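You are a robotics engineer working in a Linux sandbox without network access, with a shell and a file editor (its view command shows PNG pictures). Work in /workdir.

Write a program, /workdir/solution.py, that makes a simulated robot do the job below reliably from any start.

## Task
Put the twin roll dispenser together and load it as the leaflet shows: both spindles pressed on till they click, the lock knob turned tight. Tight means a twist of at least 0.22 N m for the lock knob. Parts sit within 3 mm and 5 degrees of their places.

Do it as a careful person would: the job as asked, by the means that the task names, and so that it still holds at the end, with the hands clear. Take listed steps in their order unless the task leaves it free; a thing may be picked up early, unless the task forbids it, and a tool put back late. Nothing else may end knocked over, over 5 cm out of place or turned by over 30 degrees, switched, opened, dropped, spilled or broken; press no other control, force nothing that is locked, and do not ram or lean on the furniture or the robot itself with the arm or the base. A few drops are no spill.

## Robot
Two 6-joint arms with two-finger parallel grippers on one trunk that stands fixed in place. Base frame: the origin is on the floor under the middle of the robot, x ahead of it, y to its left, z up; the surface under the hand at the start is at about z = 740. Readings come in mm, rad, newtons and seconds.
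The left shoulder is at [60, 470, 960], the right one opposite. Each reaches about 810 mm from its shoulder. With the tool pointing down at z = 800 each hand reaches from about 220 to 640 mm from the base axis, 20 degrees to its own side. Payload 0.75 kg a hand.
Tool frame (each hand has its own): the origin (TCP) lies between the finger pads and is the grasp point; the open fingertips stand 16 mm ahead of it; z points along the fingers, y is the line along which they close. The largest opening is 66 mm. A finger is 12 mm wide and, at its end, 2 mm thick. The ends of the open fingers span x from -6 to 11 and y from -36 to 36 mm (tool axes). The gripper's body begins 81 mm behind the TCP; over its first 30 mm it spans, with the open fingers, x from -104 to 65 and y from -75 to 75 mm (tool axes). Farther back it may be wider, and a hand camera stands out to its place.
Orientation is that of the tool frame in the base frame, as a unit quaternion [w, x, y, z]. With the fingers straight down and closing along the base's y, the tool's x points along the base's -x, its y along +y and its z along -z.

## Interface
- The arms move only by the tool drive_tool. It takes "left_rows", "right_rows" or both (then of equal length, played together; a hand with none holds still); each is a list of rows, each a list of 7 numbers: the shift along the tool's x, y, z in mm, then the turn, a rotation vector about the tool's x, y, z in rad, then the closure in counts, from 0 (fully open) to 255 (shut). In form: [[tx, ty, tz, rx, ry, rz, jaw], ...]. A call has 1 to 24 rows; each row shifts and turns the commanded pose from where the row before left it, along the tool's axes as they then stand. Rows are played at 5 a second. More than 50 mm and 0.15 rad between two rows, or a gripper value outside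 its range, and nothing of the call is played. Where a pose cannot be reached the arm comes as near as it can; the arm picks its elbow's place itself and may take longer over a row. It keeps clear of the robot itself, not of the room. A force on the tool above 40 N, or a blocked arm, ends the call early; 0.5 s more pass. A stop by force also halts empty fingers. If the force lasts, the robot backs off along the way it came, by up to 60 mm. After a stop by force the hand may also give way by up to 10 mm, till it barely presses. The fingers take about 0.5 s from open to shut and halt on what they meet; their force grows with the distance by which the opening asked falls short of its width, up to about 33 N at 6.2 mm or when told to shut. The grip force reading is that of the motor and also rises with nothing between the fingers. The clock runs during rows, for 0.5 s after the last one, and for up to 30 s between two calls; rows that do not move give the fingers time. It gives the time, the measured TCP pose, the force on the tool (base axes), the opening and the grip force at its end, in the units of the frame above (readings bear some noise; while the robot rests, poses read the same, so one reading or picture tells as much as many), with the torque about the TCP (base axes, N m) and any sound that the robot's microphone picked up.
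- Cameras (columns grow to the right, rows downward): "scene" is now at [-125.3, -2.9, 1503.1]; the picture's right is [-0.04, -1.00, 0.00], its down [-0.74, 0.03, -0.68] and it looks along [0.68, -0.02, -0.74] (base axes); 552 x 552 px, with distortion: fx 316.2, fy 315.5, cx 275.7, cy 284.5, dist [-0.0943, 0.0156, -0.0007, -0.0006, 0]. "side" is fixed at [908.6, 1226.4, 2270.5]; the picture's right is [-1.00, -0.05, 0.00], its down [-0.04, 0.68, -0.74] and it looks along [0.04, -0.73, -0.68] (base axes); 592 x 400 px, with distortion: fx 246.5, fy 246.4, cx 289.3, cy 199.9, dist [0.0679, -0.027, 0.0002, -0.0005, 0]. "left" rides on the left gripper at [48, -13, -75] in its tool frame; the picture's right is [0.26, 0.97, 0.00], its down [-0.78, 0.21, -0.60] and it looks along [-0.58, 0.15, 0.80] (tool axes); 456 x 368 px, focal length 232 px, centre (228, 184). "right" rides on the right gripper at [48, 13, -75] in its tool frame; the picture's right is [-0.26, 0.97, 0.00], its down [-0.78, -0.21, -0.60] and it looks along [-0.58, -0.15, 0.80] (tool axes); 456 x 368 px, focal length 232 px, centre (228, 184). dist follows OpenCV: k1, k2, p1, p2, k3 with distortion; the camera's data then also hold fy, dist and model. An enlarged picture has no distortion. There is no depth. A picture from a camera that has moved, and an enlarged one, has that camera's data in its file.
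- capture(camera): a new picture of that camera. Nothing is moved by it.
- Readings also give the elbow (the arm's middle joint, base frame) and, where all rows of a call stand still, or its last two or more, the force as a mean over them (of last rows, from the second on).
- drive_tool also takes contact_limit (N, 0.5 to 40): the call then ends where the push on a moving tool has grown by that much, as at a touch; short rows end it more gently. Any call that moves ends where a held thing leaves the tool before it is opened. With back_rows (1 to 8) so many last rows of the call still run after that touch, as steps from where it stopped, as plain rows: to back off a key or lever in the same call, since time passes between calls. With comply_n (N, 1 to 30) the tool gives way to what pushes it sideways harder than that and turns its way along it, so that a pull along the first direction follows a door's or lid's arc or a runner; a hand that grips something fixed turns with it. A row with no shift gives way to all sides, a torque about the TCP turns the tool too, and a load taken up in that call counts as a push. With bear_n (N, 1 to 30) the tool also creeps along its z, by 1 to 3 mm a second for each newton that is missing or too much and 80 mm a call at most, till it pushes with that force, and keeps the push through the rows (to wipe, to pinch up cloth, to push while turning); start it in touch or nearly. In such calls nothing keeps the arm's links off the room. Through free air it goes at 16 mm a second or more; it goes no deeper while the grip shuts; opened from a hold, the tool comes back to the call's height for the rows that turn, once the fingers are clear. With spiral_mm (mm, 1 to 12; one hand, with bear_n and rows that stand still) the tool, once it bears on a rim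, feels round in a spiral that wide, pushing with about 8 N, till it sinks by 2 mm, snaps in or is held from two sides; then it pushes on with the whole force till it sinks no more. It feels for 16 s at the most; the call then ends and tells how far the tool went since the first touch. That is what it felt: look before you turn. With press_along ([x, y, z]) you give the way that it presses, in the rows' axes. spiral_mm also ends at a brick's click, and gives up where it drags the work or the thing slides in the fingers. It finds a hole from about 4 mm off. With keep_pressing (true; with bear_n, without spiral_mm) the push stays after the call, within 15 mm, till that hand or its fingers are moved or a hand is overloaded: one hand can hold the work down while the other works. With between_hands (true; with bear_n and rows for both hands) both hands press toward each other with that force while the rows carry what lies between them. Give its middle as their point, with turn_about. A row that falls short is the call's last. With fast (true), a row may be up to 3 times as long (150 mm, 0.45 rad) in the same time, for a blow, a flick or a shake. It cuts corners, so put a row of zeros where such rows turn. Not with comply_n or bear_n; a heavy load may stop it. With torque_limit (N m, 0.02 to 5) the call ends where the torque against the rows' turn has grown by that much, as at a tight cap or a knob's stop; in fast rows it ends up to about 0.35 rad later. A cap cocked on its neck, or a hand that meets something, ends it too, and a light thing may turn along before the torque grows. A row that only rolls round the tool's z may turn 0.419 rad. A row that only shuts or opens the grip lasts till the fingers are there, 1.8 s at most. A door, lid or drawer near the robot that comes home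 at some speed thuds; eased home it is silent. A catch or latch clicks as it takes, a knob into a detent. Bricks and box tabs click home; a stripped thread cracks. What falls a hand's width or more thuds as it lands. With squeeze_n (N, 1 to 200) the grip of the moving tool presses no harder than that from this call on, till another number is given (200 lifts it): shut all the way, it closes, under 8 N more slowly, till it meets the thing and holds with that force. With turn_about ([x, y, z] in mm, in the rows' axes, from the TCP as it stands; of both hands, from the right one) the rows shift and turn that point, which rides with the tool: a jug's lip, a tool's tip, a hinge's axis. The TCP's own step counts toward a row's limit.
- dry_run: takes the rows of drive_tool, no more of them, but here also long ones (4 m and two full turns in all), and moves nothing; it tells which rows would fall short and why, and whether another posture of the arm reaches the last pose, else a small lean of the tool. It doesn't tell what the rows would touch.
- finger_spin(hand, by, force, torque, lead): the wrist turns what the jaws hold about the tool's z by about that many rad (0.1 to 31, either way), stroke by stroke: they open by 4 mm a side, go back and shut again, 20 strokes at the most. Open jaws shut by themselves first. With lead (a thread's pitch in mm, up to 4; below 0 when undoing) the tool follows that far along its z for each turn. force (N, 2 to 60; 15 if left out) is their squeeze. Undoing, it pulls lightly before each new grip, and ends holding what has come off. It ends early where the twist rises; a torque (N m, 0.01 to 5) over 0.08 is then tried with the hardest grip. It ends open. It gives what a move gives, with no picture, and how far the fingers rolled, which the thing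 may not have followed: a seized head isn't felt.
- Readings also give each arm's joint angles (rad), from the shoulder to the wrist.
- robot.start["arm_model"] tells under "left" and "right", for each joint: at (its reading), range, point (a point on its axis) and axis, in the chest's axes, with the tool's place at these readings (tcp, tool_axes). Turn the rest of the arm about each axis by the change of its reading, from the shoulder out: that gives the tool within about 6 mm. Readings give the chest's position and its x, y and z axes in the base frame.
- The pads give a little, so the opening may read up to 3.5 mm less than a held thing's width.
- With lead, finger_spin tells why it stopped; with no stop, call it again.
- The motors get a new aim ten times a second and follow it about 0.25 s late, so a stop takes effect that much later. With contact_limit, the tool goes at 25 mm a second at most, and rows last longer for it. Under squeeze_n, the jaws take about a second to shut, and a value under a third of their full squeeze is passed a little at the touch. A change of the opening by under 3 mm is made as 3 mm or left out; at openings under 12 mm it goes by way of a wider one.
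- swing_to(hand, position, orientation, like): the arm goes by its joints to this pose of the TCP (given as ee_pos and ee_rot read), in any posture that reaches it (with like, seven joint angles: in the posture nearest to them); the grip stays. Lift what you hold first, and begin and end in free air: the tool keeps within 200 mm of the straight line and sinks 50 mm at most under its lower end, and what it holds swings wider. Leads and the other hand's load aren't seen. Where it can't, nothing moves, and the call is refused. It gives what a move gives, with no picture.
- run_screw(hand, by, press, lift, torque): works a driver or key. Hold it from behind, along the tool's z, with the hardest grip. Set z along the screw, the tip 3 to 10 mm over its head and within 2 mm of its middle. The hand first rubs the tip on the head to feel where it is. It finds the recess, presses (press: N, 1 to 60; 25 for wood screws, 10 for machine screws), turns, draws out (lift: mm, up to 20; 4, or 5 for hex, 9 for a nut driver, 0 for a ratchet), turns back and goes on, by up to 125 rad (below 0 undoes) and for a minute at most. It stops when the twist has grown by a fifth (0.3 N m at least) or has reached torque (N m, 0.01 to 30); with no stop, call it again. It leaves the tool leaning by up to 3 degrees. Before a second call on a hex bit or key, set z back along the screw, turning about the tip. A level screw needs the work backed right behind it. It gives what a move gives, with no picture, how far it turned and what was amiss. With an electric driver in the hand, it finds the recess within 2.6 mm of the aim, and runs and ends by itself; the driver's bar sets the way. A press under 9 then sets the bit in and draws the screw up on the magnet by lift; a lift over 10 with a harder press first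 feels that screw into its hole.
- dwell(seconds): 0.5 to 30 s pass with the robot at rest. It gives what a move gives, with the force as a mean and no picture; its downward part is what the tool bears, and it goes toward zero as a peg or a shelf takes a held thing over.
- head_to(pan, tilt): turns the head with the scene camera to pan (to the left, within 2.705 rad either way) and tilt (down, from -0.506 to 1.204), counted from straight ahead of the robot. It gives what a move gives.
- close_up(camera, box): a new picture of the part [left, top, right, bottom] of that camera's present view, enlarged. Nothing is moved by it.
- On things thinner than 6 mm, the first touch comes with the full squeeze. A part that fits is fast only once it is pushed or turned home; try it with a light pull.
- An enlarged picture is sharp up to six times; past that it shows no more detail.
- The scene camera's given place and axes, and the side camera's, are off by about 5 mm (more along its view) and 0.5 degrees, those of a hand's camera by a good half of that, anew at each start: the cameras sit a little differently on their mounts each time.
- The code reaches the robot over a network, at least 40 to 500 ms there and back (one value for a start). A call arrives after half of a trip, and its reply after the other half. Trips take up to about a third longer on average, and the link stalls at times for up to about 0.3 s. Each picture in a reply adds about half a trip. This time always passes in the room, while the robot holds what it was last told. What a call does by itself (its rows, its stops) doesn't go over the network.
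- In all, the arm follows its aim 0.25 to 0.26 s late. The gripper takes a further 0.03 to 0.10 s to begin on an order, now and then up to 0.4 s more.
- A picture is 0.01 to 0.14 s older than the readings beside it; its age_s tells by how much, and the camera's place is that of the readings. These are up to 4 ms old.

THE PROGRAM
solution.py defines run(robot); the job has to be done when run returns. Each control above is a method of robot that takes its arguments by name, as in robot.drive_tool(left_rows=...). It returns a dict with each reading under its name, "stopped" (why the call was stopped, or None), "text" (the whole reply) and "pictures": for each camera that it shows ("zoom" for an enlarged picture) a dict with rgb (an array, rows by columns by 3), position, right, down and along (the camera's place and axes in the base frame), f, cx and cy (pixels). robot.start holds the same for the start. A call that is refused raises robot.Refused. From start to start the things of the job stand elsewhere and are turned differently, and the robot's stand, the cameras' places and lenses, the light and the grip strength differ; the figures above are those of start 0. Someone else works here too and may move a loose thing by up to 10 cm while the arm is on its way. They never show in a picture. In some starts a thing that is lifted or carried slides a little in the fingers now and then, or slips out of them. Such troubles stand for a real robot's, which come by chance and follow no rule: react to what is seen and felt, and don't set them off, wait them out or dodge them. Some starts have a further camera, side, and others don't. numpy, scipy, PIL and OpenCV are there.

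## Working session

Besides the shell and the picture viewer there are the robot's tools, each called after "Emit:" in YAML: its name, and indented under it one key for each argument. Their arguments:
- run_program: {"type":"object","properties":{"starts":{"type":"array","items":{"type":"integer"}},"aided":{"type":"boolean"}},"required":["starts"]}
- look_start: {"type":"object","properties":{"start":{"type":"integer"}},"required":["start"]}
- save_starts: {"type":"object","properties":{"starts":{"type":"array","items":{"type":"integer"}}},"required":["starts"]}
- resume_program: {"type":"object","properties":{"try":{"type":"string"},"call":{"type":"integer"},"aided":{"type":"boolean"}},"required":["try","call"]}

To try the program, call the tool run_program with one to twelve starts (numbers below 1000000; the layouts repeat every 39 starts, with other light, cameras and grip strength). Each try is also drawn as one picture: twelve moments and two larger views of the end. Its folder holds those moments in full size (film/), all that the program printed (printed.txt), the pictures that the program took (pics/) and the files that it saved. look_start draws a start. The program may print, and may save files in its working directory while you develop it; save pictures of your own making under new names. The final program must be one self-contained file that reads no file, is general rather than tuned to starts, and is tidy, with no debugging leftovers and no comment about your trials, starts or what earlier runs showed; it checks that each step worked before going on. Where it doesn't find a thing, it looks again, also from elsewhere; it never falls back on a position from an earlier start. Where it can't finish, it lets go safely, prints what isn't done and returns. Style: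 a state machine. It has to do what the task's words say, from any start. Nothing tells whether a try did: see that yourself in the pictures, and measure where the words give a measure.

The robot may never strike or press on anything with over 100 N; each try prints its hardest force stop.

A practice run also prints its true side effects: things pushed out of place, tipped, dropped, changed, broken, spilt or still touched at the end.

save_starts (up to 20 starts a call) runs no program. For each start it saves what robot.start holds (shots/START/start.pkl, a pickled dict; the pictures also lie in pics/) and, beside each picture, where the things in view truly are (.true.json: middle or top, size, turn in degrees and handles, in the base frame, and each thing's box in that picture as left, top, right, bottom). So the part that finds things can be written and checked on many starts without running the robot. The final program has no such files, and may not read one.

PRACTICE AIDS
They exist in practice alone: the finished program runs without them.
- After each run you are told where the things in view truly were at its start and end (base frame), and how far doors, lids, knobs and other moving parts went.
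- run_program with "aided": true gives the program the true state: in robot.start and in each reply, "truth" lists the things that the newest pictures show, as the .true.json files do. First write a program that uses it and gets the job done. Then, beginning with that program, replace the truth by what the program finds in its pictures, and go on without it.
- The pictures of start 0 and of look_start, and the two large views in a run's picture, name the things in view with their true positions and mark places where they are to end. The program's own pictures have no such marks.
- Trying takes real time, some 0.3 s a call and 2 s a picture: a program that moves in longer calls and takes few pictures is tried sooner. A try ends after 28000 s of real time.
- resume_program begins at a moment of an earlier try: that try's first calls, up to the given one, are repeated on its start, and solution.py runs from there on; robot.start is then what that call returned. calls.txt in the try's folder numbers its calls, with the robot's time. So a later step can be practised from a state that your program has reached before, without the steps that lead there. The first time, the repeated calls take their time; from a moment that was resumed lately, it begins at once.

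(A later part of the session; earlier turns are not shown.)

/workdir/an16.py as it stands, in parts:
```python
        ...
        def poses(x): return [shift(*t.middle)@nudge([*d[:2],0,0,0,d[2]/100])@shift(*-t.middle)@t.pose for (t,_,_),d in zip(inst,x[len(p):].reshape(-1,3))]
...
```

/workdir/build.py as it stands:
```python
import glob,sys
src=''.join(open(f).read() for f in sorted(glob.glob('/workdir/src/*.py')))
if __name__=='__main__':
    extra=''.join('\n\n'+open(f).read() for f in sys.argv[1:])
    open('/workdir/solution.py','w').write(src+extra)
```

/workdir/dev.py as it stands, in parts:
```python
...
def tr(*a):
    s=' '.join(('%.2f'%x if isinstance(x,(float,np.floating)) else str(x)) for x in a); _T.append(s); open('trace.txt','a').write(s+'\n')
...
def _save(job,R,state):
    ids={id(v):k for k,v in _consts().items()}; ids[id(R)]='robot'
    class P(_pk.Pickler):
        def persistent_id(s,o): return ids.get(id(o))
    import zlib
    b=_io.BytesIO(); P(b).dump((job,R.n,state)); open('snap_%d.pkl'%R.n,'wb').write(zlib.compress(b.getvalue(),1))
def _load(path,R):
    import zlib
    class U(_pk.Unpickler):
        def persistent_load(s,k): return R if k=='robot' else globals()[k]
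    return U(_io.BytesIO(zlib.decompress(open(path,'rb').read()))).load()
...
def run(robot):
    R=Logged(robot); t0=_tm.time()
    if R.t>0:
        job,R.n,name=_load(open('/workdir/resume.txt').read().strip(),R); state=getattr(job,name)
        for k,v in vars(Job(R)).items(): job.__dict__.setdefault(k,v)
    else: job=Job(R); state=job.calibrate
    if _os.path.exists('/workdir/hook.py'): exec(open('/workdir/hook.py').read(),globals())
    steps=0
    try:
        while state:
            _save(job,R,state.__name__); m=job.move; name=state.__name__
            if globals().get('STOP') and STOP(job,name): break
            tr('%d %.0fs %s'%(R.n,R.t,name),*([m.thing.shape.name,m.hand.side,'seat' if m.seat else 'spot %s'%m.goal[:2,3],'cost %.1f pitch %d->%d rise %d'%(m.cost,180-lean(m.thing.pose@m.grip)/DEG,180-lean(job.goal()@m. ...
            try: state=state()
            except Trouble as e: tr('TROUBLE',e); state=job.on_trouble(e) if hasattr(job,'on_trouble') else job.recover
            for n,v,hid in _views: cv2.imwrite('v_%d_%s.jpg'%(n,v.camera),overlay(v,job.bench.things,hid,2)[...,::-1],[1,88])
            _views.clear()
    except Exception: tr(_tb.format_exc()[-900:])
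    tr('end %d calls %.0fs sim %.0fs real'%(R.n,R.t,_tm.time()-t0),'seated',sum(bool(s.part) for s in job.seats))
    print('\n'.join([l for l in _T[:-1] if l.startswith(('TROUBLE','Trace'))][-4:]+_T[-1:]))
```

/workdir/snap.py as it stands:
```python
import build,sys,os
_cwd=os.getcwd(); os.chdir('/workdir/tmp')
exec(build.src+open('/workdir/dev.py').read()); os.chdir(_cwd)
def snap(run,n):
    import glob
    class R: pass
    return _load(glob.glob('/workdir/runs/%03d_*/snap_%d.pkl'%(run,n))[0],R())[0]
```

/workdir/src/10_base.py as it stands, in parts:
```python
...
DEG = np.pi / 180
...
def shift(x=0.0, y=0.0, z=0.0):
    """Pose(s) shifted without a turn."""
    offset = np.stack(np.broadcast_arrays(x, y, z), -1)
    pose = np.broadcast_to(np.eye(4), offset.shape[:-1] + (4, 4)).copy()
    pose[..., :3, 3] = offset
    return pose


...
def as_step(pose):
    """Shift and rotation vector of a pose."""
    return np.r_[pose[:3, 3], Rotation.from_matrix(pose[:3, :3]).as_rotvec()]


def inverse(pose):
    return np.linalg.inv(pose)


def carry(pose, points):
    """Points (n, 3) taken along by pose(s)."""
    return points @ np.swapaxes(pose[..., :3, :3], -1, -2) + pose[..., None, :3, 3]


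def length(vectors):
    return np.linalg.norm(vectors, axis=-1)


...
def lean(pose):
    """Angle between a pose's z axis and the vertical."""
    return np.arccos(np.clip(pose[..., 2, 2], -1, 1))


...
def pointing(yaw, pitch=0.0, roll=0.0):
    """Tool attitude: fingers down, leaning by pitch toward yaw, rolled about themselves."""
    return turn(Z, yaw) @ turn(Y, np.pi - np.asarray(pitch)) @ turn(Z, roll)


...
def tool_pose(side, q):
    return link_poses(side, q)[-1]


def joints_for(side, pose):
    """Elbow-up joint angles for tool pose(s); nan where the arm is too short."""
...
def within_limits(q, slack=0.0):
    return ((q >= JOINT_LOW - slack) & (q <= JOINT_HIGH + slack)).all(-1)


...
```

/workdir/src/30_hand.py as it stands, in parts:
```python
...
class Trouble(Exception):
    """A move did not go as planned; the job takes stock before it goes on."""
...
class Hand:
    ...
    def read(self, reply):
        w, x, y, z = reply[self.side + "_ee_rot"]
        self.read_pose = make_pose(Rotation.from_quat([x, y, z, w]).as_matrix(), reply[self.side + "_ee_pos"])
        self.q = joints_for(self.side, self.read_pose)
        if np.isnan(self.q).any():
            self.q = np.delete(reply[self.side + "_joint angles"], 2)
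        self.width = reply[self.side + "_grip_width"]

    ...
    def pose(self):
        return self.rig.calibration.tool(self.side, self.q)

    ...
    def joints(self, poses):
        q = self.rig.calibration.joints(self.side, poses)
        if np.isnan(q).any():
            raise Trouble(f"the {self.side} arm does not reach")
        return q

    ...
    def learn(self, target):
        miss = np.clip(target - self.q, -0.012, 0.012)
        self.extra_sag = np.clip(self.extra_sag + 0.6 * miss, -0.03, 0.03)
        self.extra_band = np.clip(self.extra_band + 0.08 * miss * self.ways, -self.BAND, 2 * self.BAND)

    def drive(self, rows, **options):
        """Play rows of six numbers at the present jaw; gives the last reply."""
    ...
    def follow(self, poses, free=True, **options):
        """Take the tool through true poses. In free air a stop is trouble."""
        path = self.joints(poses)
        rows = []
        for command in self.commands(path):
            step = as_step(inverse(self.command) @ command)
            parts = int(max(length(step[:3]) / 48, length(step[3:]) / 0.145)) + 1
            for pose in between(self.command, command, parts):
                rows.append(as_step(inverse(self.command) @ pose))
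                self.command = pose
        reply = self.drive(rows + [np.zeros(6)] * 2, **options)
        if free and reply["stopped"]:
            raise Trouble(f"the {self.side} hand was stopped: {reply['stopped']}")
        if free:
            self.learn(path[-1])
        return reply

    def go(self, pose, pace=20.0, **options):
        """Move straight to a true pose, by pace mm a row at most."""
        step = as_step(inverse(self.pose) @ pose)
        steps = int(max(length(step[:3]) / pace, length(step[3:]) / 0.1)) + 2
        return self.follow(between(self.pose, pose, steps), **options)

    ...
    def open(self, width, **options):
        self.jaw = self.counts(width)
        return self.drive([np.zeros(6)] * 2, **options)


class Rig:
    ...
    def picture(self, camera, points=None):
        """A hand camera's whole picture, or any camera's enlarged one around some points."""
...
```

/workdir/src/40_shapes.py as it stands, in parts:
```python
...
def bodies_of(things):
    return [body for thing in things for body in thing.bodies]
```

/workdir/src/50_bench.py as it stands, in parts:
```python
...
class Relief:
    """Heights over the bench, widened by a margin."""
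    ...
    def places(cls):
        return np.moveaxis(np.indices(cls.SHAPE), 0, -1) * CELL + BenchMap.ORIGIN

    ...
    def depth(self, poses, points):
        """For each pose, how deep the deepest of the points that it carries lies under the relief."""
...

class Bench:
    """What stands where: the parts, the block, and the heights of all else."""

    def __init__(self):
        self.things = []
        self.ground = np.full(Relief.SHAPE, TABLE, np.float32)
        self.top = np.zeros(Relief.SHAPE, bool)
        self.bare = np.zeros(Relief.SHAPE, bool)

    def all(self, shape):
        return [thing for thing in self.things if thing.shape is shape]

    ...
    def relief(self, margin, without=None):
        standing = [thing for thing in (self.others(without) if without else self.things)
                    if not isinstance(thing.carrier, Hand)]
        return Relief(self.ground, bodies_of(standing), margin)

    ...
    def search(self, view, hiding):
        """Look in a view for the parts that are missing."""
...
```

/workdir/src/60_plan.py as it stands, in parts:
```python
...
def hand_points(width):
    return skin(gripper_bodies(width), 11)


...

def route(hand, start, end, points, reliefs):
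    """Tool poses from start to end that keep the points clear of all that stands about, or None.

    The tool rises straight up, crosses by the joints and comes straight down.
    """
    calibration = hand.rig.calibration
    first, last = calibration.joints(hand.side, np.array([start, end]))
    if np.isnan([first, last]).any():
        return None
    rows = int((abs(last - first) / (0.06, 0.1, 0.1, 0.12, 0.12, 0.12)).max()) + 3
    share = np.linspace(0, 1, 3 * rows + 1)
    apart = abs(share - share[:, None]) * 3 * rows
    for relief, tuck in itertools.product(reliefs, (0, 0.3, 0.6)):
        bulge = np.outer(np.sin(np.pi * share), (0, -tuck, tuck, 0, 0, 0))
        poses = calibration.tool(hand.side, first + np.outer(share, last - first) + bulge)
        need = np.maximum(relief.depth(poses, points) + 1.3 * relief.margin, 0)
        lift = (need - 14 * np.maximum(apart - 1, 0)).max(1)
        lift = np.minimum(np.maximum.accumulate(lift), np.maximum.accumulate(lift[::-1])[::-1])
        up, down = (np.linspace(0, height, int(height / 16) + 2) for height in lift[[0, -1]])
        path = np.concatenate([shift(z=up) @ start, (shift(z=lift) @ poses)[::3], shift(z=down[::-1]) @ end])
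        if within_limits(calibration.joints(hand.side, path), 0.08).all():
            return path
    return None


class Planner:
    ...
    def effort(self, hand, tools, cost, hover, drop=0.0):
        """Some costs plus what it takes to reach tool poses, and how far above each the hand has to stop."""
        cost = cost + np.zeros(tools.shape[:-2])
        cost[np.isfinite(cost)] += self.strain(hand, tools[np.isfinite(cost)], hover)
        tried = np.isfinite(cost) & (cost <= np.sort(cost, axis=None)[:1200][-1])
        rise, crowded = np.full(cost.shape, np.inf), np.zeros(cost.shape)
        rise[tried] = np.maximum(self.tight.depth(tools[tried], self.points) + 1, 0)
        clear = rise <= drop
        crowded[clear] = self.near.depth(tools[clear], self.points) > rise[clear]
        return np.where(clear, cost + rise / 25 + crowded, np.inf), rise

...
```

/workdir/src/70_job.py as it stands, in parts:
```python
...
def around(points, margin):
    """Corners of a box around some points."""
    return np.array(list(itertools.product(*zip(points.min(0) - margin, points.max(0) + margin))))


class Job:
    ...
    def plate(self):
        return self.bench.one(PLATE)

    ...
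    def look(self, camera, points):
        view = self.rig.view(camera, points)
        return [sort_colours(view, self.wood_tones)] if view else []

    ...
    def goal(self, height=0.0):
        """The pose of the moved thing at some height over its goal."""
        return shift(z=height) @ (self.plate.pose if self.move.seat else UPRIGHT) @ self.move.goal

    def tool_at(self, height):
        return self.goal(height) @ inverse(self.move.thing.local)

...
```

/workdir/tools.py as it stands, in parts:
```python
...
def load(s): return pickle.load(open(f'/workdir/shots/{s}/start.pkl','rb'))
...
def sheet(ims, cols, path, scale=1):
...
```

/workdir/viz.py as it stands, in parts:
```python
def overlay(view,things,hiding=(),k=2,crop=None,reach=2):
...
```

View /workdir/tmp/a.png

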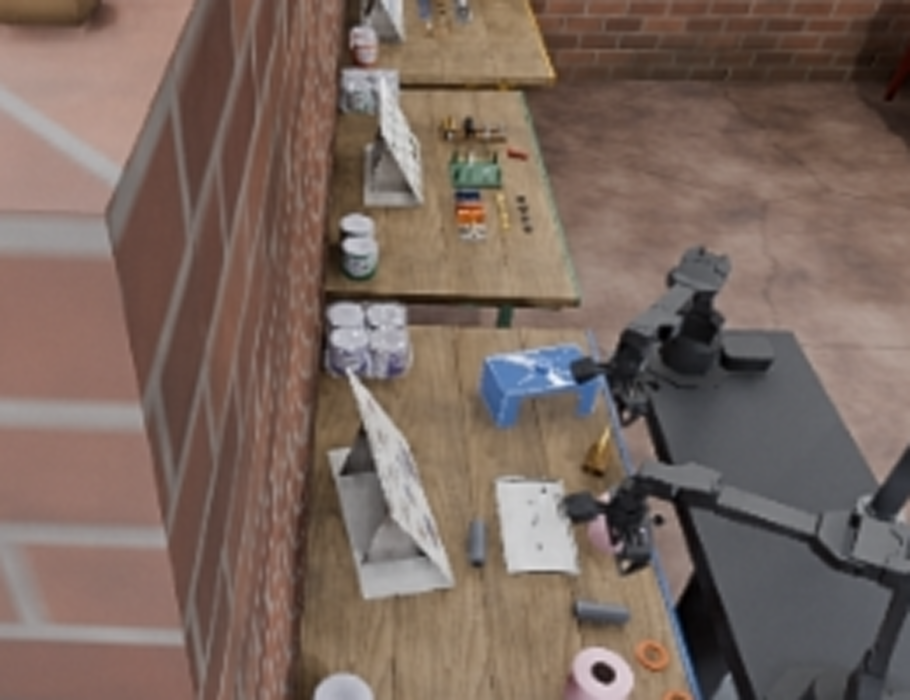

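```bash
cd /workdir; sed -i 's/^    steps=0$/    if globals().get("EXP"): EXP(job); state=None/' dev.py
cat > hook.py <<'E'
def EXP(job):
    R=job.rig.robot; h=job.rig.hands['right']
    first=True
    for (y,yaw,pitch) in ((-130,168,-35),(-130,-12,35),(-130,0,0),(-130,180-20,0),(-130,90,0),(0,90,0),(-300,90,0),(-300,10,0)):
      out=[]
      for x in (220,250,280,310,340):
        P=shift(x,y,960)@pointing(yaw*DEG,pitch*DEG)
        rows=[[*map(float,as_step(inverse(h.command)@P)),0]]+[[*map(float,P[:3,:3].T@[0,0,-10]),0,0,0,0]]*22
        r=R.r.dry_run(right_rows=rows)
        if first: tr(r['text'][:900]); tr([k for k in r]); first=False
        out.append(r['text'][:110].replace('\n',' '))
      tr(y,yaw,pitch); [tr('   ',o) for o in out]
E
python3 build.py dev.py; echo /workdir/runs/011_start12/snap_58.pkl > resume.txt
```

```text
(no output)
```

Emit:
resume_program:
  try: "011_start12"
  call: 58

```text
start 12: the program crashed; ended at 69 s after 0 calls; force stops 0; side effects: none; picture: runs/012_start12/film.png
truly, at the start (base frame, mm): back plate middle [494.0, -78.0, 811.0], turned -89.0 degrees; dispenser cover middle [511.0, -462.0, 805.0], turned -79.0 degrees; shutter middle [364.0, -320.0, 793.0], turned -88.0 degrees; brake ring middle [288.0, 151.0, 745.0], turned -76.0 degrees; pink toilet roll middle [447.0, 161.0, 789.0], turned 165.0 degrees; brake ring middle [338.0, -5.0, 745.0], turned 23.0 degrees; pink toilet roll middle [401.0, 340.0, 789.0], turned 94.0 degrees; lock knob middle [287.0, -318.0, 751.0], turned -95.0 degrees; roll spindle middle [332.0, -136.0, 758.0], turned 168.0 degrees; roll spindle middle [582.0, 329.0, 758.0], turned -162.0 degrees; slotted block middle [364.0, -320.0, 754.0], turned -88.0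 degrees
truly, at the end (base frame, mm): back plate middle [494.0, -78.0, 811.0], turned -89.0 degrees; dispenser cover middle [511.0, -462.0, 805.0], turned -79.0 degrees; shutter middle [364.0, -320.0, 793.0], turned -88.0 degrees; brake ring middle [288.0, 151.0, 745.0], turned -76.0 degrees; pink toilet roll middle [447.0, 161.0, 789.0], turned 165.0 degrees; brake ring middle [338.0, -5.0, 745.0], turned 23.0 degrees; pink toilet roll middle [401.0, 340.0, 789.0], turned 94.0 degrees; lock knob middle [287.0, -318.0, 751.0], turned -95.0 degrees; roll spindle middle [332.0, -136.0, 758.0], turned 168.0 degrees; roll spindle middle [582.0, 329.0, 758.0], turned -162.0 degrees
Traceback (most recent call last):
  File "solution.py", line 1746, in run
    for k,v in vars(Job(R)).items(): job.__dict__.setdefault(k,v)
                    ~~~^^^
  File "solution.py", line 1506, in __init__
    self.rig, self.bench, self.seats = Rig(robot), Bench(), leaflet()
                                       ~~~^^^^^^^
  File "solution.py", line 531, in __init__
    self.lenses = {camera: dict(robot.start["pictures"][camera]) for camera in ("scene", *SIDES)}
                                ~~~~~~~~~~~~~~~~~~~~~~~^^^^^^^^
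KeyError: 'scene'
```

```bash
cd /workdir; sed -i '/for k,v in vars(Job(R)).items()/d' dev.py; python3 build.py dev.py
```

```text
(no output)
```

Emit:
resume_program:
  try: "011_start12"
  call: 58

```text
start 12: the program ran to its end; ended at 74 s after 40 calls; force stops 0; side effects: none; picture: runs/013_start12/film.png
truly, at the start (base frame, mm): back plate middle [494.0, -78.0, 811.0], turned -89.0 degrees; dispenser cover middle [511.0, -462.0, 805.0], turned -79.0 degrees; shutter middle [364.0, -320.0, 793.0], turned -88.0 degrees; brake ring middle [288.0, 151.0, 745.0], turned -76.0 degrees; pink toilet roll middle [447.0, 161.0, 789.0], turned 165.0 degrees; brake ring middle [338.0, -5.0, 745.0], turned 23.0 degrees; pink toilet roll middle [401.0, 340.0, 789.0], turned 94.0 degrees; lock knob middle [287.0, -318.0, 751.0], turned -95.0 degrees; roll spindle middle [332.0, -136.0, 758.0], turned 168.0 degrees; roll spindle middle [582.0, 329.0, 758.0], turned -162.0 degrees; slotted block middle [364.0, -320.0, 754.0], turned -88.0 degrees
truly, at the end (base frame, mm): back plate middle [494.0, -78.0, 811.0], turned -89.0 degrees; dispenser cover middle [511.0, -462.0, 805.0], turned -79.0 degrees; shutter middle [364.0, -320.0, 793.0], turned -88.0 degrees; brake ring middle [288.0, 151.0, 745.0], turned -76.0 degrees; pink toilet roll middle [447.0, 161.0, 789.0], turned 165.0 degrees; brake ring middle [338.0, -5.0, 745.0], turned 23.0 degrees; pink toilet roll middle [401.0, 340.0, 789.0], turned 94.0 degrees; lock knob middle [287.0, -318.0, 751.0], turned -95.0 degrees; roll spindle middle [332.0, -136.0, 758.0], turned 168.0 degrees; roll spindle middle [582.0, 329.0, 758.0], turned -162.0 degrees
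end 58 calls 69s sim 7s real seated 0
```

```bash
cd /workdir; cat runs/013*/trace.txt | cut -c1-900 | head -60
```

```text
right hand would fall short: row 1, 2, 3, 4, 5, 6, 7, 8, 9, 10, 11, 12, 13, 14, 15, 16, 17, 18, 19, 20, 21, 22, 23 (row 1: joint 6 at its end (1 is at the shoulder); short by 226.0 mm and 1.117 rad; no clear posture reaches the last pose from here)
['stopped', 'text', 'right hand would fall short', 'pictures']
-130 168 -35
    right hand would fall short: row 1, 2, 3, 4, 5, 6, 7, 8, 9, 10, 11, 12, 13, 14, 15, 16, 17, 18, 19, 20, 21, 22
    right hand would fall short: row 1, 2, 3, 4, 5, 6, 7, 8, 9, 10, 11, 12, 13, 14, 15, 16, 17, 18, 19, 20, 21, 22
    right hand would fall short: row 1, 2, 3, 4, 5, 6, 7, 8, 9, 10, 11, 12, 13, 14, 15, 16, 17, 18, 19, 20, 21, 22
    right hand would fall short: row 1, 2, 3, 4, 5, 6, 7, 8, 9, 10, 11, 12, 13, 14, 15, 16, 17, 18, 19, 20, 21, 22
    right hand would fall short: row 1, 2, 3, 4, 5, 6, 7, 8, 9, 10, 11, 12, 13, 14, 15, 16, 17, 18, 19, 20, 21, 22
-130 -12 35
    right hand would fall short: row 16, 17, 18, 19, 20, 21, 22, 23 (row 16: the arm would meet the robot's body; 
    right hand would fall short: row 17, 18, 19, 20, 21, 22, 23 (row 17: the arm would meet the robot's body; shor
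    right hand would fall short: row 23 (row 23: the arm would meet the robot's body; short by 5.0 mm and 0.0 rad;
    every row is in reach
    every row is in reach
-130 0 0
    right hand would fall short: row 21, 22, 23 (row 21: the arm would meet the robot's body; short by 7.0 mm and 
    every row is in reach
    every row is in reach
    every row is in reach
    every row is in reach
-130 160 0
    right hand would fall short: row 1, 2, 3, 4, 5, 6, 7, 8, 9, 10, 11, 12, 13, 14, 15, 16, 17, 18, 19, 20, 21, 22
    right hand would fall short: row 1, 2, 3, 4, 5, 6, 7, 8, 9, 10, 11, 12, 13, 14, 15, 16, 17, 18, 19, 20, 21, 22
    right hand would fall short: row 1, 2, 3, 4, 5, 6, 7, 8, 9, 10, 11, 12, 13, 14, 15, 16, 17, 18, 19, 20, 21, 22
    right hand would fall short: row 1, 2, 3, 4, 5, 6, 7, 8, 9, 10, 11, 12, 13, 14, 15, 16, 17, 18, 19, 20, 21, 22
    right hand would fall short: row 1, 2, 3, 4, 5, 6, 7, 8, 9, 10, 11, 12, 13, 14, 15, 16, 17, 18, 19, 20, 21, 22
-130 90 0
    right hand would fall short: row 15, 16, 17, 18, 19, 20, 21, 22, 23 (row 15: the arm would meet the robot's bo
    right hand would fall short: row 21, 22, 23 (row 21: the arm would meet the robot's body; short by 4.0 mm and 
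    every row is in reach
    every row is in reach
    every row is in reach
0 90 0
    right hand would fall short: row 15, 16, 17, 18, 19, 20, 21, 22, 23 (row 15: the arm would meet the robot's bo
    right hand would fall short: row 21, 22, 23 (row 21: the arm would meet the robot's body; short by 4.0 mm and 
    every row is in reach
    every row is in reach
    every row is in reach
-300 90 0
    right hand would fall short: row 15, 16, 17, 18, 19, 20, 21, 22, 23 (row 15: the arm would meet the robot's bo
    right hand would fall short: row 21, 22, 23 (row 21: the arm would meet the robot's body; short by 4.0 mm and 
    every row is in reach
    every row is in reach
    every row is in reach
-300 10 0
    right hand would fall short: row 21, 22, 23 (row 21: the arm would meet the robot's body; short by 7.0 mm and 
    every row is in reach
    every row is in reach
    every row is in reach
    every row is in reach
end 58 calls 69s sim 7s real seated 0
```

```bash
cd /workdir; cat > hook.py <<'E'
def EXP(job):
    import re
    R=job.rig.robot; h=job.rig.hands['right']; D=[]
    for yaw in range(-135,181,45):
     for pitch in (0,30,50,-25,-45):
      for x,y in ((230,-130),(265,-100),(300,-130),(335,-160),(370,-160),(270,-330),(330,-470)):
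        P=shift(x,y,930)@pointing(yaw*DEG,pitch*DEG); q=joints_for('right',shift(z=np.array([0,-180]))@P)
        if not within_limits(q).all(): continue
        W=[h.command]+list(tool_pose('right',h.q+np.outer([.25,.5,.75,1],q[0]-h.q)))
        rows=[[*map(float,as_step(inverse(a)@b)),0] for a,b in zip(W,W[1:])]+[[*map(float,P[:3,:3].T@[0,0,-10]),0,0,0,0]]*19
        t=R.r.dry_run(right_rows=rows)['text']; m=re.search(r'\(row (\d+): ([^;]*); short by ([\d.]+)',t)
        D.append((P,m and (int(m[1]),m[2],float(m[3]))))
    _pk.dump(D,open('/workdir/tmp/keep.pkl','wb'))
E
```

```text
(no output)
```

Emit:
resume_program:
  try: "011_start12"
  call: 58

```text
start 12: the program ran to its end; ended at 93 s after 203 calls; force stops 0; side effects: none; picture: runs/014_start12/film.png
truly, at the start (base frame, mm): back plate middle [494.0, -78.0, 811.0], turned -89.0 degrees; dispenser cover middle [511.0, -462.0, 805.0], turned -79.0 degrees; shutter middle [364.0, -320.0, 793.0], turned -88.0 degrees; brake ring middle [288.0, 151.0, 745.0], turned -76.0 degrees; pink toilet roll middle [447.0, 161.0, 789.0], turned 165.0 degrees; brake ring middle [338.0, -5.0, 745.0], turned 23.0 degrees; pink toilet roll middle [401.0, 340.0, 789.0], turned 94.0 degrees; lock knob middle [287.0, -318.0, 751.0], turned -95.0 degrees; roll spindle middle [332.0, -136.0, 758.0], turned 168.0 degrees; roll spindle middle [582.0, 329.0, 758.0], turned -162.0 degrees; slotted block middle [364.0, -320.0, 754.0], turned -88.0 degrees
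truly, at the end (base frame, mm): back plate middle [494.0, -78.0, 811.0], turned -89.0 degrees; dispenser cover middle [511.0, -462.0, 805.0], turned -79.0 degrees; shutter middle [364.0, -320.0, 793.0], turned -88.0 degrees; brake ring middle [288.0, 151.0, 745.0], turned -76.0 degrees; pink toilet roll middle [447.0, 161.0, 789.0], turned 165.0 degrees; brake ring middle [338.0, -5.0, 745.0], turned 23.0 degrees; pink toilet roll middle [401.0, 340.0, 789.0], turned 94.0 degrees; lock knob middle [287.0, -318.0, 751.0], turned -95.0 degrees; roll spindle middle [332.0, -136.0, 758.0], turned 168.0 degrees; roll spindle middle [582.0, 329.0, 758.0], turned -162.0 degrees
end 58 calls 69s sim 31s real seated 0
```

```bash
cd /workdir; cat > t1.py <<'E'
import build,pickle,collections; exec(build.src)
D=pickle.load(open('tmp/keep.pkl','rb')); print(len(D),collections.Counter(d[1] and d[1][1] for d in D))
pts=hand_points(66)
best=[]
for xe in range(150,240,6):
  for zt in range(810,880,6):
    late=[];early=[]
    for P,m in D:
        if m and ('body' not in m[1] or m[0]<=4): continue
        p=carry(P,pts); s=p[:,0]<xe
        zlim=max(740,930-(p[s,2].min()-zt)) if s.any() else 740
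        true=930-10*(m[0]-4)+m[2] if m else 740
        late.append(true-zlim)
    late=np.array(late); best.append(((late>0).sum(),round(late.max()),round(np.maximum(-late,0).mean(),1),xe,zt))
print(sorted(best,key=lambda b:b[0]*3+b[2])[:8]); print(sorted([b for b in best if b[0]==0],key=lambda b:b[2])[:5])
xe,zt=sorted(best,key=lambda b:b[0]+b[2])[0][3:]
for P,m in D:
    if m and m[0]>4 and 'body' in m[1]:
        p=carry(P,pts); s=p[:,0]<xe; zlim=max(740,930-(p[s,2].min()-zt)) if s.any() else 740; true=930-10*(m[0]-4)+m[2]
        if true>zlim: print(P[:2,3],P[:3,0].round(2),P[:3,2].round(2),true,round(zlim))
E
python3 t1.py | head -40
```

```text
203 Counter({None: 168, "the arm would meet the robot's body": 35})
[(np.int64(0), 0, np.float64(6.0), 186, 846), (np.int64(0), 0, np.float64(7.5), 186, 852), (np.int64(0), 0, np.float64(9.0), 186, 858), (np.int64(2), 39, np.float64(3.6), 180, 846), (np.int64(0), 0, np.float64(9.8), 192, 846), (np.int64(0), 0, np.float64(10.4), 186, 864), (np.int64(2), 33, np.float64(4.9), 180, 852), (np.int64(1), 4, np.float64(8.0), 192, 840)]
[(np.int64(0), 0, np.float64(6.0), 186, 846), (np.int64(0), 0, np.float64(7.5), 186, 852), (np.int64(0), 0, np.float64(9.0), 186, 858), (np.int64(0), 0, np.float64(9.8), 192, 846), (np.int64(0), 0, np.float64(10.4), 186, 864)]
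[ 230. -130.] [ 0.71  0.71 -0.  ] [-0. -0. -1.] 804.0 765
[ 230. -130.] [ 0.71 -0.71 -0.  ] [-0.  0. -1.] 803.0 765
```

```bash
cd /workdir; python3 - <<'E'
def sub(f,a,b):
    s=open(f).read(); assert a in s,(f,a); open(f,'w').write(s.replace(a,b,1))
f='/workdir/src/50_bench.py'
sub(f,'''class Bench:
''','''# The robot's own platform, with the gap that the robot keeps to it.
PLATFORM = Relief(np.where(Relief.places()[..., 0] < 190, 850, 0).astype(np.float32), [], 0)


class Bench:
''')
sub(f,"        return Relief(self.ground, bodies_of(standing), margin)","        return Relief(np.maximum(self.ground, np.roll(PLATFORM.heights - 10, -4, 0)), bodies_of(standing), margin)".replace("np.roll(PLATFORM.heights - 10, -4, 0)","840 * (Relief.places()[..., 0] < 176).astype(np.float32)"))
f='/workdir/src/60_plan.py'
sub(f,'''def route(''','''def platform_depth(hand, tools, points):
    """How deep the robot takes its gripper to be in its platform; it goes by its own readings."""
    return PLATFORM.depth(tool_pose(hand.side, hand.rig.calibration.joints(hand.side, tools)), points)


def route(''')
sub(f,'''        need = np.maximum(relief.depth(poses, points) + 1.3 * relief.margin, 0)
''','''        need = np.maximum(relief.depth(poses, points) + 1.3 * relief.margin,
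                          platform_depth(hand, poses, hand_points(hand.OPENING)) + 8).clip(0)
''')
sub(f,'''        clear = rise <= drop
''','''        clear = rise <= drop
        clear[clear] = platform_depth(hand, tools[clear], self.points) < 0
''')
f='/workdir/src/30_hand.py'
sub(f,'''        if free:
            self.learn(path[-1])
''','''        if free and length(self.pose[:3, 3] - poses[-1, :3, 3]) > 30:
            self.command = self.read_pose
            raise Trouble(f"the {self.side} hand did not get to its aim")
        if free:
            self.learn(path[-1])
''')
E
cat > hook.py <<'E'
STOP=lambda job,name: name=='insert'
E
python3 build.py dev.py
```

```text
(no output)
```

Emit:
resume_program:
  try: "011_start12"
  call: 58

```text
start 12: the program ran to its end; ended at 92 s after 12 calls; force stops 0; side effects: none; picture: runs/015_start12/film.png
truly, at the start (base frame, mm): back plate middle [494.0, -78.0, 811.0], turned -89.0 degrees; dispenser cover middle [511.0, -462.0, 805.0], turned -79.0 degrees; shutter middle [364.0, -320.0, 793.0], turned -88.0 degrees; brake ring middle [288.0, 151.0, 745.0], turned -76.0 degrees; pink toilet roll middle [447.0, 161.0, 789.0], turned 165.0 degrees; brake ring middle [338.0, -5.0, 745.0], turned 23.0 degrees; pink toilet roll middle [401.0, 340.0, 789.0], turned 94.0 degrees; lock knob middle [287.0, -318.0, 751.0], turned -95.0 degrees; roll spindle middle [332.0, -136.0, 758.0], turned 168.0 degrees; roll spindle middle [582.0, 329.0, 758.0], turned -162.0 degrees; slotted block middle [364.0, -320.0, 754.0], turned -88.0 degrees
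truly, at the end (base frame, mm): back plate middle [494.0, -78.0, 811.0], turned -89.0 degrees; dispenser cover middle [511.0, -462.0, 805.0], turned -79.0 degrees; brake ring middle [288.0, 151.0, 745.0], turned -76.0 degrees; pink toilet roll middle [447.0, 161.0, 789.0], turned 165.0 degrees; brake ring middle [338.0, -5.0, 745.0], turned 23.0 degrees; pink toilet roll middle [401.0, 340.0, 789.0], turned 94.0 degrees; lock knob middle [287.0, -318.0, 751.0], turned -95.0 degrees; roll spindle middle [332.0, -136.0, 758.0], turned 168.0 degrees; roll spindle middle [582.0, 329.0, 758.0], turned -162.0 degrees; slotted block middle [364.0, -320.0, 754.0], turned -88.0 degrees; dispenser leaflet middle [758.0, -55.0, 873.0], turned -105.0 degrees
TROUBLE the right hand did not get to its aim
end 70 calls 92s sim 10s real seated 0
```

```bash
cd /workdir/runs/015*; cat trace.txt; cut -c1-150 calls.log; ls
```

```text
58 69s approach spindle right seat cost 1.7 pitch 35->54 rise 0
   fit spindle ['r'] 0.89 [ 0.04 -0.29  0.  ] [-0.    0.   -0.06]
61 79s grip
TROUBLE the right hand did not get to its aim
70 92s recover
end 70 calls 92s sim 10s real seated 0
59 74.6 drive_tool right {} p[433.0, -420.3, 941.3] F[-1.4, -0.2, 2.3] w62.1 g0.0  
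60 79.0 drive_tool right {} p[315.2, -117.8, 827.2] F[0.1, 1.6, 2.4] w62.1 g0.1  
62 80.3 drive_tool right {} p[315.5, -118.1, 826.6] F[-0.6, 1.3, 1.3] w62.1 g0.0  
63 81.6 drive_tool right {} p[314.6, -119.6, 825.5] F[0.5, 2.8, 1.2] w62.1 g0.1  
64 82.8 drive_tool right {} p[313.9, -120.4, 824.6] F[0.5, 1.0, 1.0] w62.1 g0.0  
65 83.8 drive_tool right {} p[314.4, -120.2, 824.9] F[-0.2, 0.7, 1.5] w62.1 g0.1  
66 85.4 drive_tool right {} p[314.8, -119.4, 826.0] F[0.6, 2.0, 2.2] w62.1 g0.1  
67 87.1 drive_tool right {} p[315.3, -119.5, 825.2] F[-1.4, -4.6, 1.4] w62.1 g0.1  
68 88.7 drive_tool right {} p[314.6, -119.2, 825.6] F[-0.3, 1.5, 1.7] w62.1 g0.1  
69 90.3 drive_tool right {} p[314.4, -119.5, 826.2] F[0.1, 1.4, 2.9] w62.1 g0.1  
70 91.8 drive_tool right {} p[313.4, -118.6, 825.8] F[0.0, 0.7, 1.9] w62.1 g0.0  
calls.log
calls.txt
film
film.png
pics
printed.txt
snap_58.pkl
snap_61.pkl
snap_70.pkl
solution.py
trace.txt
v_61_right.jpg
```

```bash
cd /workdir; python3 - <<'E'
s=open('dev.py').read()
s=s.replace("open('snap_%d.pkl'%R.n,'wb')","open('snap_%d_%s.pkl'%(R.n,state),'wb')")
s=s.replace("job,R.n,name=_load(open('/workdir/resume.txt').read().strip(),R); state=getattr(job,name)","w=open('/workdir/resume.txt').read().split(); job,R.n,name=_load(w[0],R); state=getattr(job,w[1] if len(w)>1 else name)")
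open('dev.py','w').write(s)
s=open('snap.py').read().replace("snap_%d.pkl'","snap_%d*.pkl'"); open('snap.py','w').write(s)
E
cat > rs <<'E'
#!/bin/bash
# rs RUN CALL STATE : set the resume point
cd /workdir; f=$(ls runs/$(printf %03d $1)_*/snap_$2_$3.pkl 2>/dev/null | head -1); [ -z "$f" ] && f=$(ls runs/$(printf %03d $1)_*/snap_$2[._]*pkl | head -1); echo "/workdir/$f $3" > resume.txt; cat resume.txt; python3 build.py dev.py
E
chmod +x rs; ./rs 11 58 choose
```

```text
/workdir/runs/011_start12/snap_58.pkl choose
```

Emit:
resume_program:
  try: "011_start12"
  call: 58

```text
start 12: the program ran to its end; ended at 131 s after 40 calls; force stops 0; side effects: dp spindle1 is still touched; picture: runs/016_start12/film.png
truly, at the start (base frame, mm): back plate middle [494.0, -78.0, 811.0], turned -89.0 degrees; dispenser cover middle [511.0, -462.0, 805.0], turned -79.0 degrees; shutter middle [364.0, -320.0, 793.0], turned -88.0 degrees; brake ring middle [288.0, 151.0, 745.0], turned -76.0 degrees; pink toilet roll middle [447.0, 161.0, 789.0], turned 165.0 degrees; brake ring middle [338.0, -5.0, 745.0], turned 23.0 degrees; pink toilet roll middle [401.0, 340.0, 789.0], turned 94.0 degrees; lock knob middle [287.0, -318.0, 751.0], turned -95.0 degrees; roll spindle middle [332.0, -136.0, 758.0], turned 168.0 degrees; roll spindle middle [582.0, 329.0, 758.0], turned -162.0 degrees; slotted block middle [364.0, -320.0, 754.0], turned -88.0 degrees
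truly, at the end (base frame, mm): back plate middle [494.0, -78.0, 811.0], turned -89.0 degrees; dispenser cover middle [511.0, -462.0, 805.0], turned -79.0 degrees; shutter middle [364.0, -320.0, 793.0], turned -88.0 degrees; brake ring middle [288.0, 151.0, 745.0], turned -76.0 degrees; pink toilet roll middle [447.0, 161.0, 789.0], turned 165.0 degrees; brake ring middle [338.0, -5.0, 745.0], turned 23.0 degrees; pink toilet roll middle [401.0, 340.0, 789.0], turned 94.0 degrees; lock knob middle [287.0, -318.0, 751.0], turned -95.0 degrees; roll spindle middle [332.0, -136.0, 758.0], turned 168.0 degrees; roll spindle middle [491.0, -14.0, 819.0], turned -180.0 degrees; dispenser leaflet middle [758.0, -55.0, 873.0], turned -105.0 degrees; slotted block middle [364.0, -320.0, 754.0], turned -88.0 degrees
end 98 calls 131s sim 38s real seated 0
```

```bash
cd /workdir/runs/016*; cat trace.txt; cut -c1-150 calls.log; ls
```

```text
58 69s choose
58 69s approach spindle left seat cost 1.7 pitch 37->54 rise 0
   fit spindle ['l'] 0.68 [-0.52 -0.11  0.  ] [-0.   -0.   -0.07]
61 77s grip
66 85s transport
68 94s align
   fit back plate ['l', 's'] 0.89 [-0.03  0.06  0.  ] [0.   0.   0.06]
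   fit spindle ['l', 's'] 0.64 [ 0.6  -1.3  -1.49] [-1.7  -1.28 -0.02]
   fit back plate ['l', 's'] 0.90 [-0.15 -0.22  0.  ] [ 0.    0.   -0.07]
   fit spindle ['l', 's'] 0.69 [-0.77  1.49  0.02] [ 1.78  1.38 -0.02]
   fit back plate ['l', 's'] 0.90 [-0.01 -0.04  0.  ] [0.   0.   0.01]
   fit spindle ['l', 's'] 0.65 [ 0.84 -1.18  0.05] [-1.56 -1.23 -0.02]
end 98 calls 131s sim 38s real seated 0
59 75.2 drive_tool left {} p[563.0, 406.2, 869.4] F[-5.7, 1.9, 0.7] w62.1 g0.2  
60 77.4 drive_tool left {} p[568.1, 316.6, 822.9] F[0.7, -0.2, 1.4] w62.1 g0.1  
62 79.1 drive_tool left {} p[567.2, 317.4, 811.1] F[0.9, -1.3, 1.8] w62.1 g0.0  
63 81.2 drive_tool left {} p[566.2, 318.5, 774.7] F[-4.6, 1.8, 2.5] w62.1 g0.0  
64 82.6 drive_tool left {} p[566.3, 318.2, 770.6] F[-5.8, 1.8, 2.0] w62.1 g0.1  
65 84.0 drive_tool left {} p[567.5, 318.8, 770.3] F[-4.8, 2.8, 2.1] w62.1 g0.1  
66 85.2 drive_tool left {'squeeze_n': 200.0} p[568.5, 318.6, 770.2] F[-4.6, 2.3, 2.4] w34.6 g24.1  
67 90.7 drive_tool left {} p[551.3, 125.9, 895.0] F[-5.5, 5.5, 1.6] w34.6 g24.4  
68 94.5 drive_tool left {} p[484.8, -15.6, 840.8] F[0.0, -1.3, 1.3] w34.6 g23.7  
71 96.6 drive_tool left {} p[484.1, -16.1, 842.1] F[-4.1, 7.2, 1.8] w34.6 g23.8  
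72 98.0 drive_tool left {} p[484.2, -14.4, 841.0] F[4.6, -8.7, -4.1] w34.6 g24.3  
73 99.4 drive_tool left {} p[485.4, -16.2, 844.3] F[2.2, -2.3, -4.9] w34.6 g24.1  
74 100.8 drive_tool left {} p[484.2, -14.0, 841.7] F[5.7, -9.0, -4.2] w34.6 g24.0  
75 102.3 drive_tool left {} p[484.0, -14.1, 842.1] F[0.9, -1.2, -4.3] w34.6 g23.6  
76 103.7 drive_tool left {} p[484.3, -14.3, 843.3] F[-0.1, -0.4, -4.3] w34.6 g23.7  
77 105.1 drive_tool left {} p[484.4, -14.7, 843.8] F[-4.4, 6.0, 2.5] w34.6 g24.1  
78 106.5 drive_tool left {} p[485.2, -15.7, 843.6] F[-4.0, 7.1, 1.8] w34.6 g23.8  
81 108.6 drive_tool left {} p[485.8, -15.5, 842.5] F[4.4, -8.0, -3.5] w34.6 g24.0  
82 110.0 drive_tool left {} p[485.0, -14.6, 841.5] F[5.8, -8.7, -4.7] w34.6 g23.9  
83 111.5 drive_tool left {} p[485.2, -16.8, 843.3] F[-3.0, 7.1, 1.0] w34.6 g24.0  
84 112.9 drive_tool left {} p[484.5, -16.7, 841.9] F[1.4, -2.0, 0.6] w34.6 g23.8  
85 114.3 drive_tool left {} p[483.2, -16.8, 841.6] F[3.9, -7.2, -5.6] w34.6 g23.8  
86 115.7 drive_tool left {} p[484.1, -16.9, 842.2] F[1.0, -0.4, -4.4] w34.6 g24.4  
87 117.1 drive_tool left {} p[483.9, -17.1, 843.1] F[0.6, -2.6, -3.5] w34.6 g23.7  
88 118.6 drive_tool left {} p[485.1, -15.9, 843.1] F[4.0, -7.5, -4.7] w34.2 g23.7  
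91 120.6 drive_tool left {} p[484.8, -15.4, 843.5] F[-2.3, 4.3, 2.2] w34.2 g23.7  
92 122.0 drive_tool left {} p[484.8, -15.2, 843.2] F[-4.8, 6.2, 2.6] w34.2 g24.2  
93 123.5 drive_tool left {} p[484.9, -15.4, 843.3] F[-2.2, 6.0, 1.0] w34.2 g24.2  
94 124.9 drive_tool left {} p[485.0, -15.4, 843.3] F[-3.1, 3.7, 1.9] w34.2 g23.8  
95 126.3 drive_tool left {} p[485.0, -15.5, 843.1] F[-1.1, 3.8, 1.7] w34.2 g24.1  
96 127.7 drive_tool left {} p[483.9, -13.2, 839.3] F[0.9, -2.0, 1.1] w34.2 g24.3  
97 129.2 drive_tool left {} p[483.3, -15.6, 842.4] F[1.2, -2.2, -3.8] w34.2 g24.0  
98 130.6 drive_tool left {} p[483.5, -16.1, 842.9] F[-0.1, -0.8, -3.5] w34.2 g24.1  
calls.log
calls.txt
film
film.png
pics
printed.txt
snap_58_approach.pkl
snap_58_choose.pkl
snap_61_grip.pkl
snap_66_transport.pkl
snap_68_align.pkl
snap_98_insert.pkl
solution.py
trace.txt
v_61_left.jpg
v_69_left.jpg
v_70_scene.jpg
v_79_left.jpg
v_80_scene.jpg
v_89_left.jpg
v_90_scene.jpg
```

```bash
cd /workdir; cat > sh.py <<'E'
import sys,glob; from tools import *
# sh.py RUN scale cols names...
d=glob.glob('/workdir/runs/%03d_*'%int(sys.argv[1]))[0]
ims=[im(sorted(glob.glob(d+'/'+n+'*'))[0]) for n in sys.argv[4:]]
H=int(sys.argv[2]); sheet([cv2.resize(i,(i.shape[1]*H//i.shape[0],H),interpolation=cv2.INTER_AREA) for i in ims],int(sys.argv[3]),'/workdir/tmp/a.png')
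E
python3 sh.py 16 640 2 v_61 v_69 v_70 v_79
```

```text
(no output)
```

View /workdir/tmp/a.png

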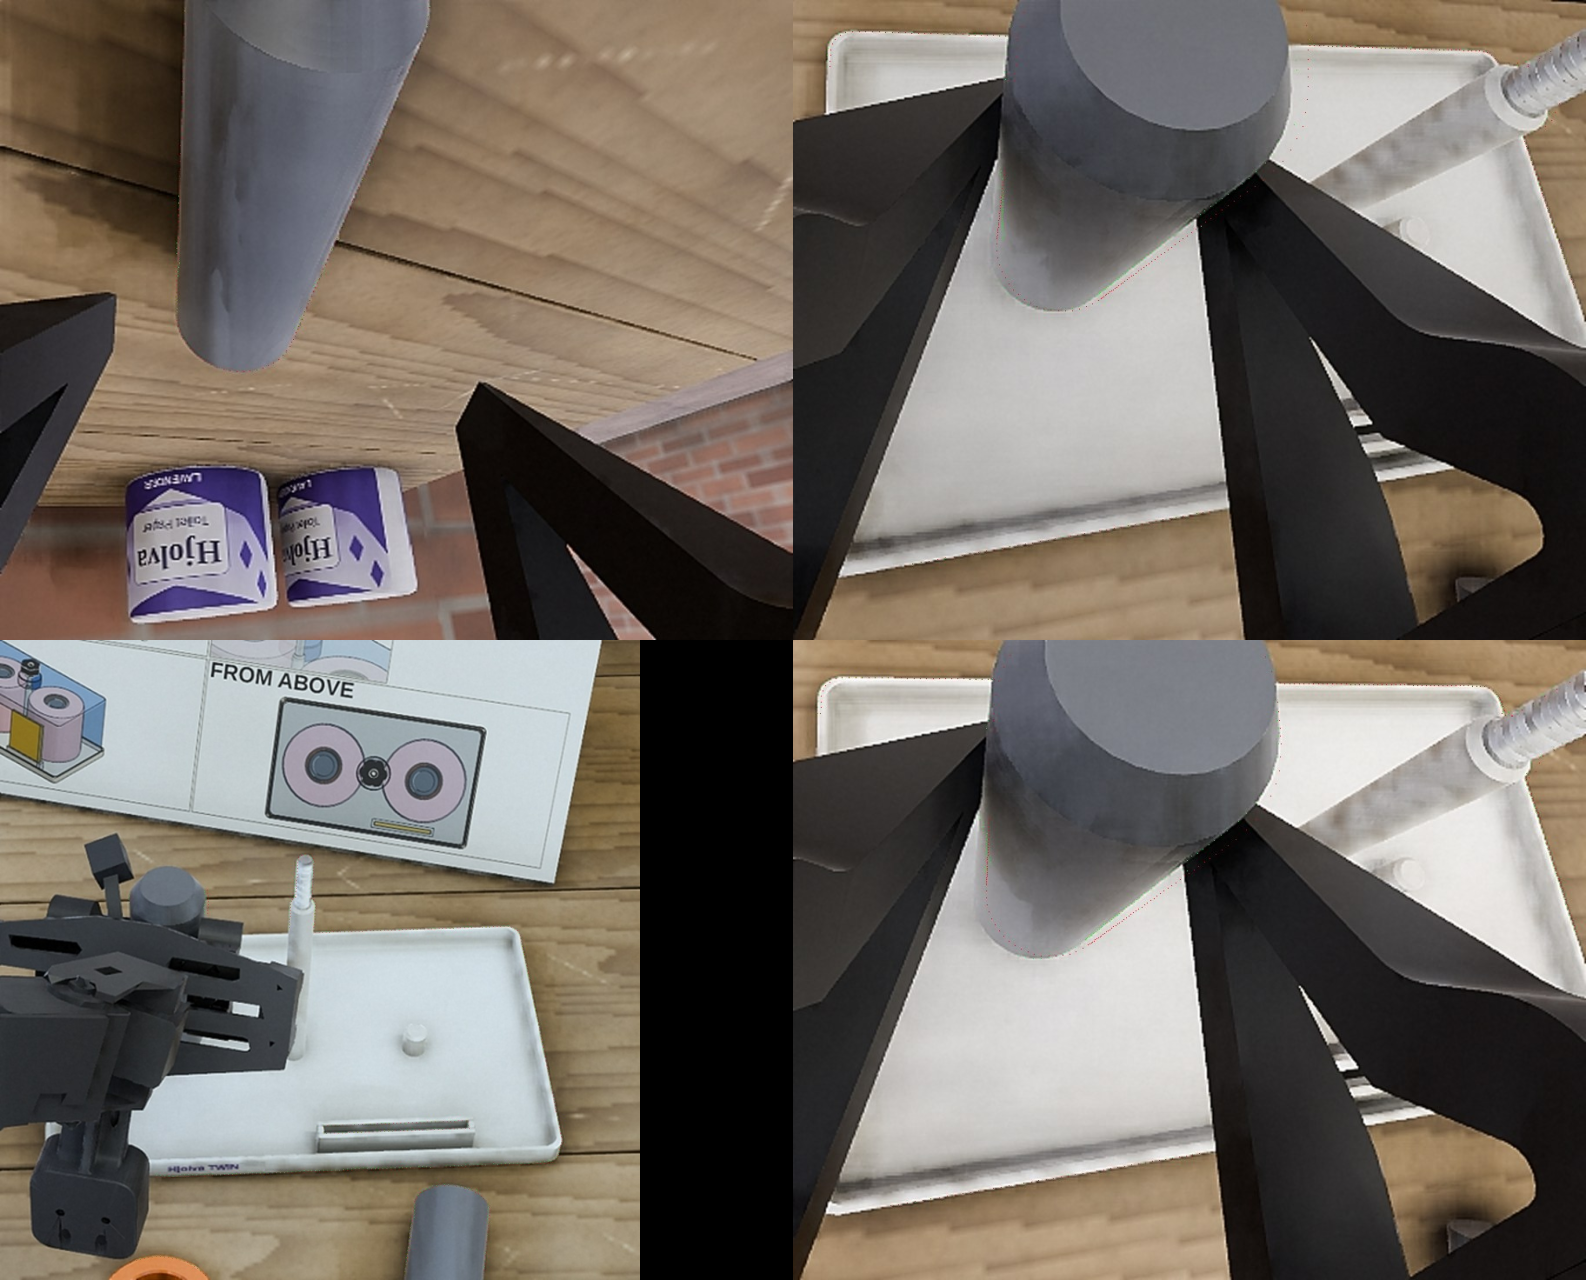

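```bash
cd /workdir; cat > hook.py <<'E'
def st(job,tag):
    m=job.move; tr(tag,'rel',(inverse(job.goal())@m.thing.pose)[:3,3],'lean %.1f'%(lean(m.thing.pose)/DEG),'F',job.rig.robot.last[m.hand.side+'_ft_force'],'w',m.hand.width)
def EXP(job):
    m=job.move; h=m.hand; st(job,'hover')
    h.go(job.tool_at(12),4,free=False); st(job,'12')
    h.go(job.tool_at(6),4,free=False); st(job,'6')
    down=(h.read_pose[:3,:3].T@[0,0,-1]); down=(h.pose[:3,:3].T@[0,0,-1]).tolist()
    r=h.drive([np.zeros(6)]*4,bear_n=25,spiral_mm=5,press_along=down); st(job,'spiral'); tr(r['text'][-600:])
    job.look('left',around(job.plate.points,0)); job.look('scene',around(job.plate.points,0))
    for n,v,hid in _views: cv2.imwrite('v_%d_%s.jpg'%(n,v.camera),overlay(v,job.bench.things,hid,2)[...,::-1],[1,88])
    h.command=h.read_pose; h.open(62); h.go(shift(z=60)@h.pose); job.rig.picture('scene',around(job.plate.points,0))
E
./rs 16 98 insert
```

```text
/workdir/runs/016_start12/snap_98_insert.pkl insert
```

Emit:
resume_program:
  try: "016_start12"
  call: 98

```text
start 12: the program ran to its end; ended at 154 s after 8 calls; force stops 0; side effects: none; picture: runs/017_start12/film.png
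truly, at the start (base frame, mm): back plate middle [494.0, -78.0, 811.0], turned -89.0 degrees; dispenser cover middle [511.0, -462.0, 805.0], turned -79.0 degrees; shutter middle [364.0, -320.0, 793.0], turned -88.0 degrees; brake ring middle [288.0, 151.0, 745.0], turned -76.0 degrees; pink toilet roll middle [447.0, 161.0, 789.0], turned 165.0 degrees; brake ring middle [338.0, -5.0, 745.0], turned 23.0 degrees; pink toilet roll middle [401.0, 340.0, 789.0], turned 94.0 degrees; lock knob middle [287.0, -318.0, 751.0], turned -95.0 degrees; roll spindle middle [332.0, -136.0, 758.0], turned 168.0 degrees; roll spindle middle [582.0, 329.0, 758.0], turned -162.0 degrees; slotted block middle [364.0, -320.0, 754.0], turned -88.0 degrees
truly, at the end (base frame, mm): back plate middle [496.0, -80.0, 811.0], turned -89.0 degrees; dispenser cover middle [511.0, -462.0, 805.0], turned -79.0 degrees; shutter middle [364.0, -320.0, 793.0], turned -88.0 degrees; brake ring middle [288.0, 151.0, 745.0], turned -76.0 degrees; pink toilet roll middle [447.0, 161.0, 789.0], turned 165.0 degrees; brake ring middle [338.0, -5.0, 745.0], turned 23.0 degrees; pink toilet roll middle [401.0, 340.0, 789.0], turned 94.0 degrees; lock knob middle [287.0, -318.0, 751.0], turned -95.0 degrees; roll spindle middle [332.0, -136.0, 758.0], turned 168.0 degrees; roll spindle middle [495.0, -17.0, 796.0], turned 178.0 degrees; dispenser leaflet middle [758.0, -55.0, 873.0], turned -105.0 degrees; slotted block middle [364.0, -320.0, 754.0], turned -88.0 degrees
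end 106 calls 153s sim 21s real seated 0
```

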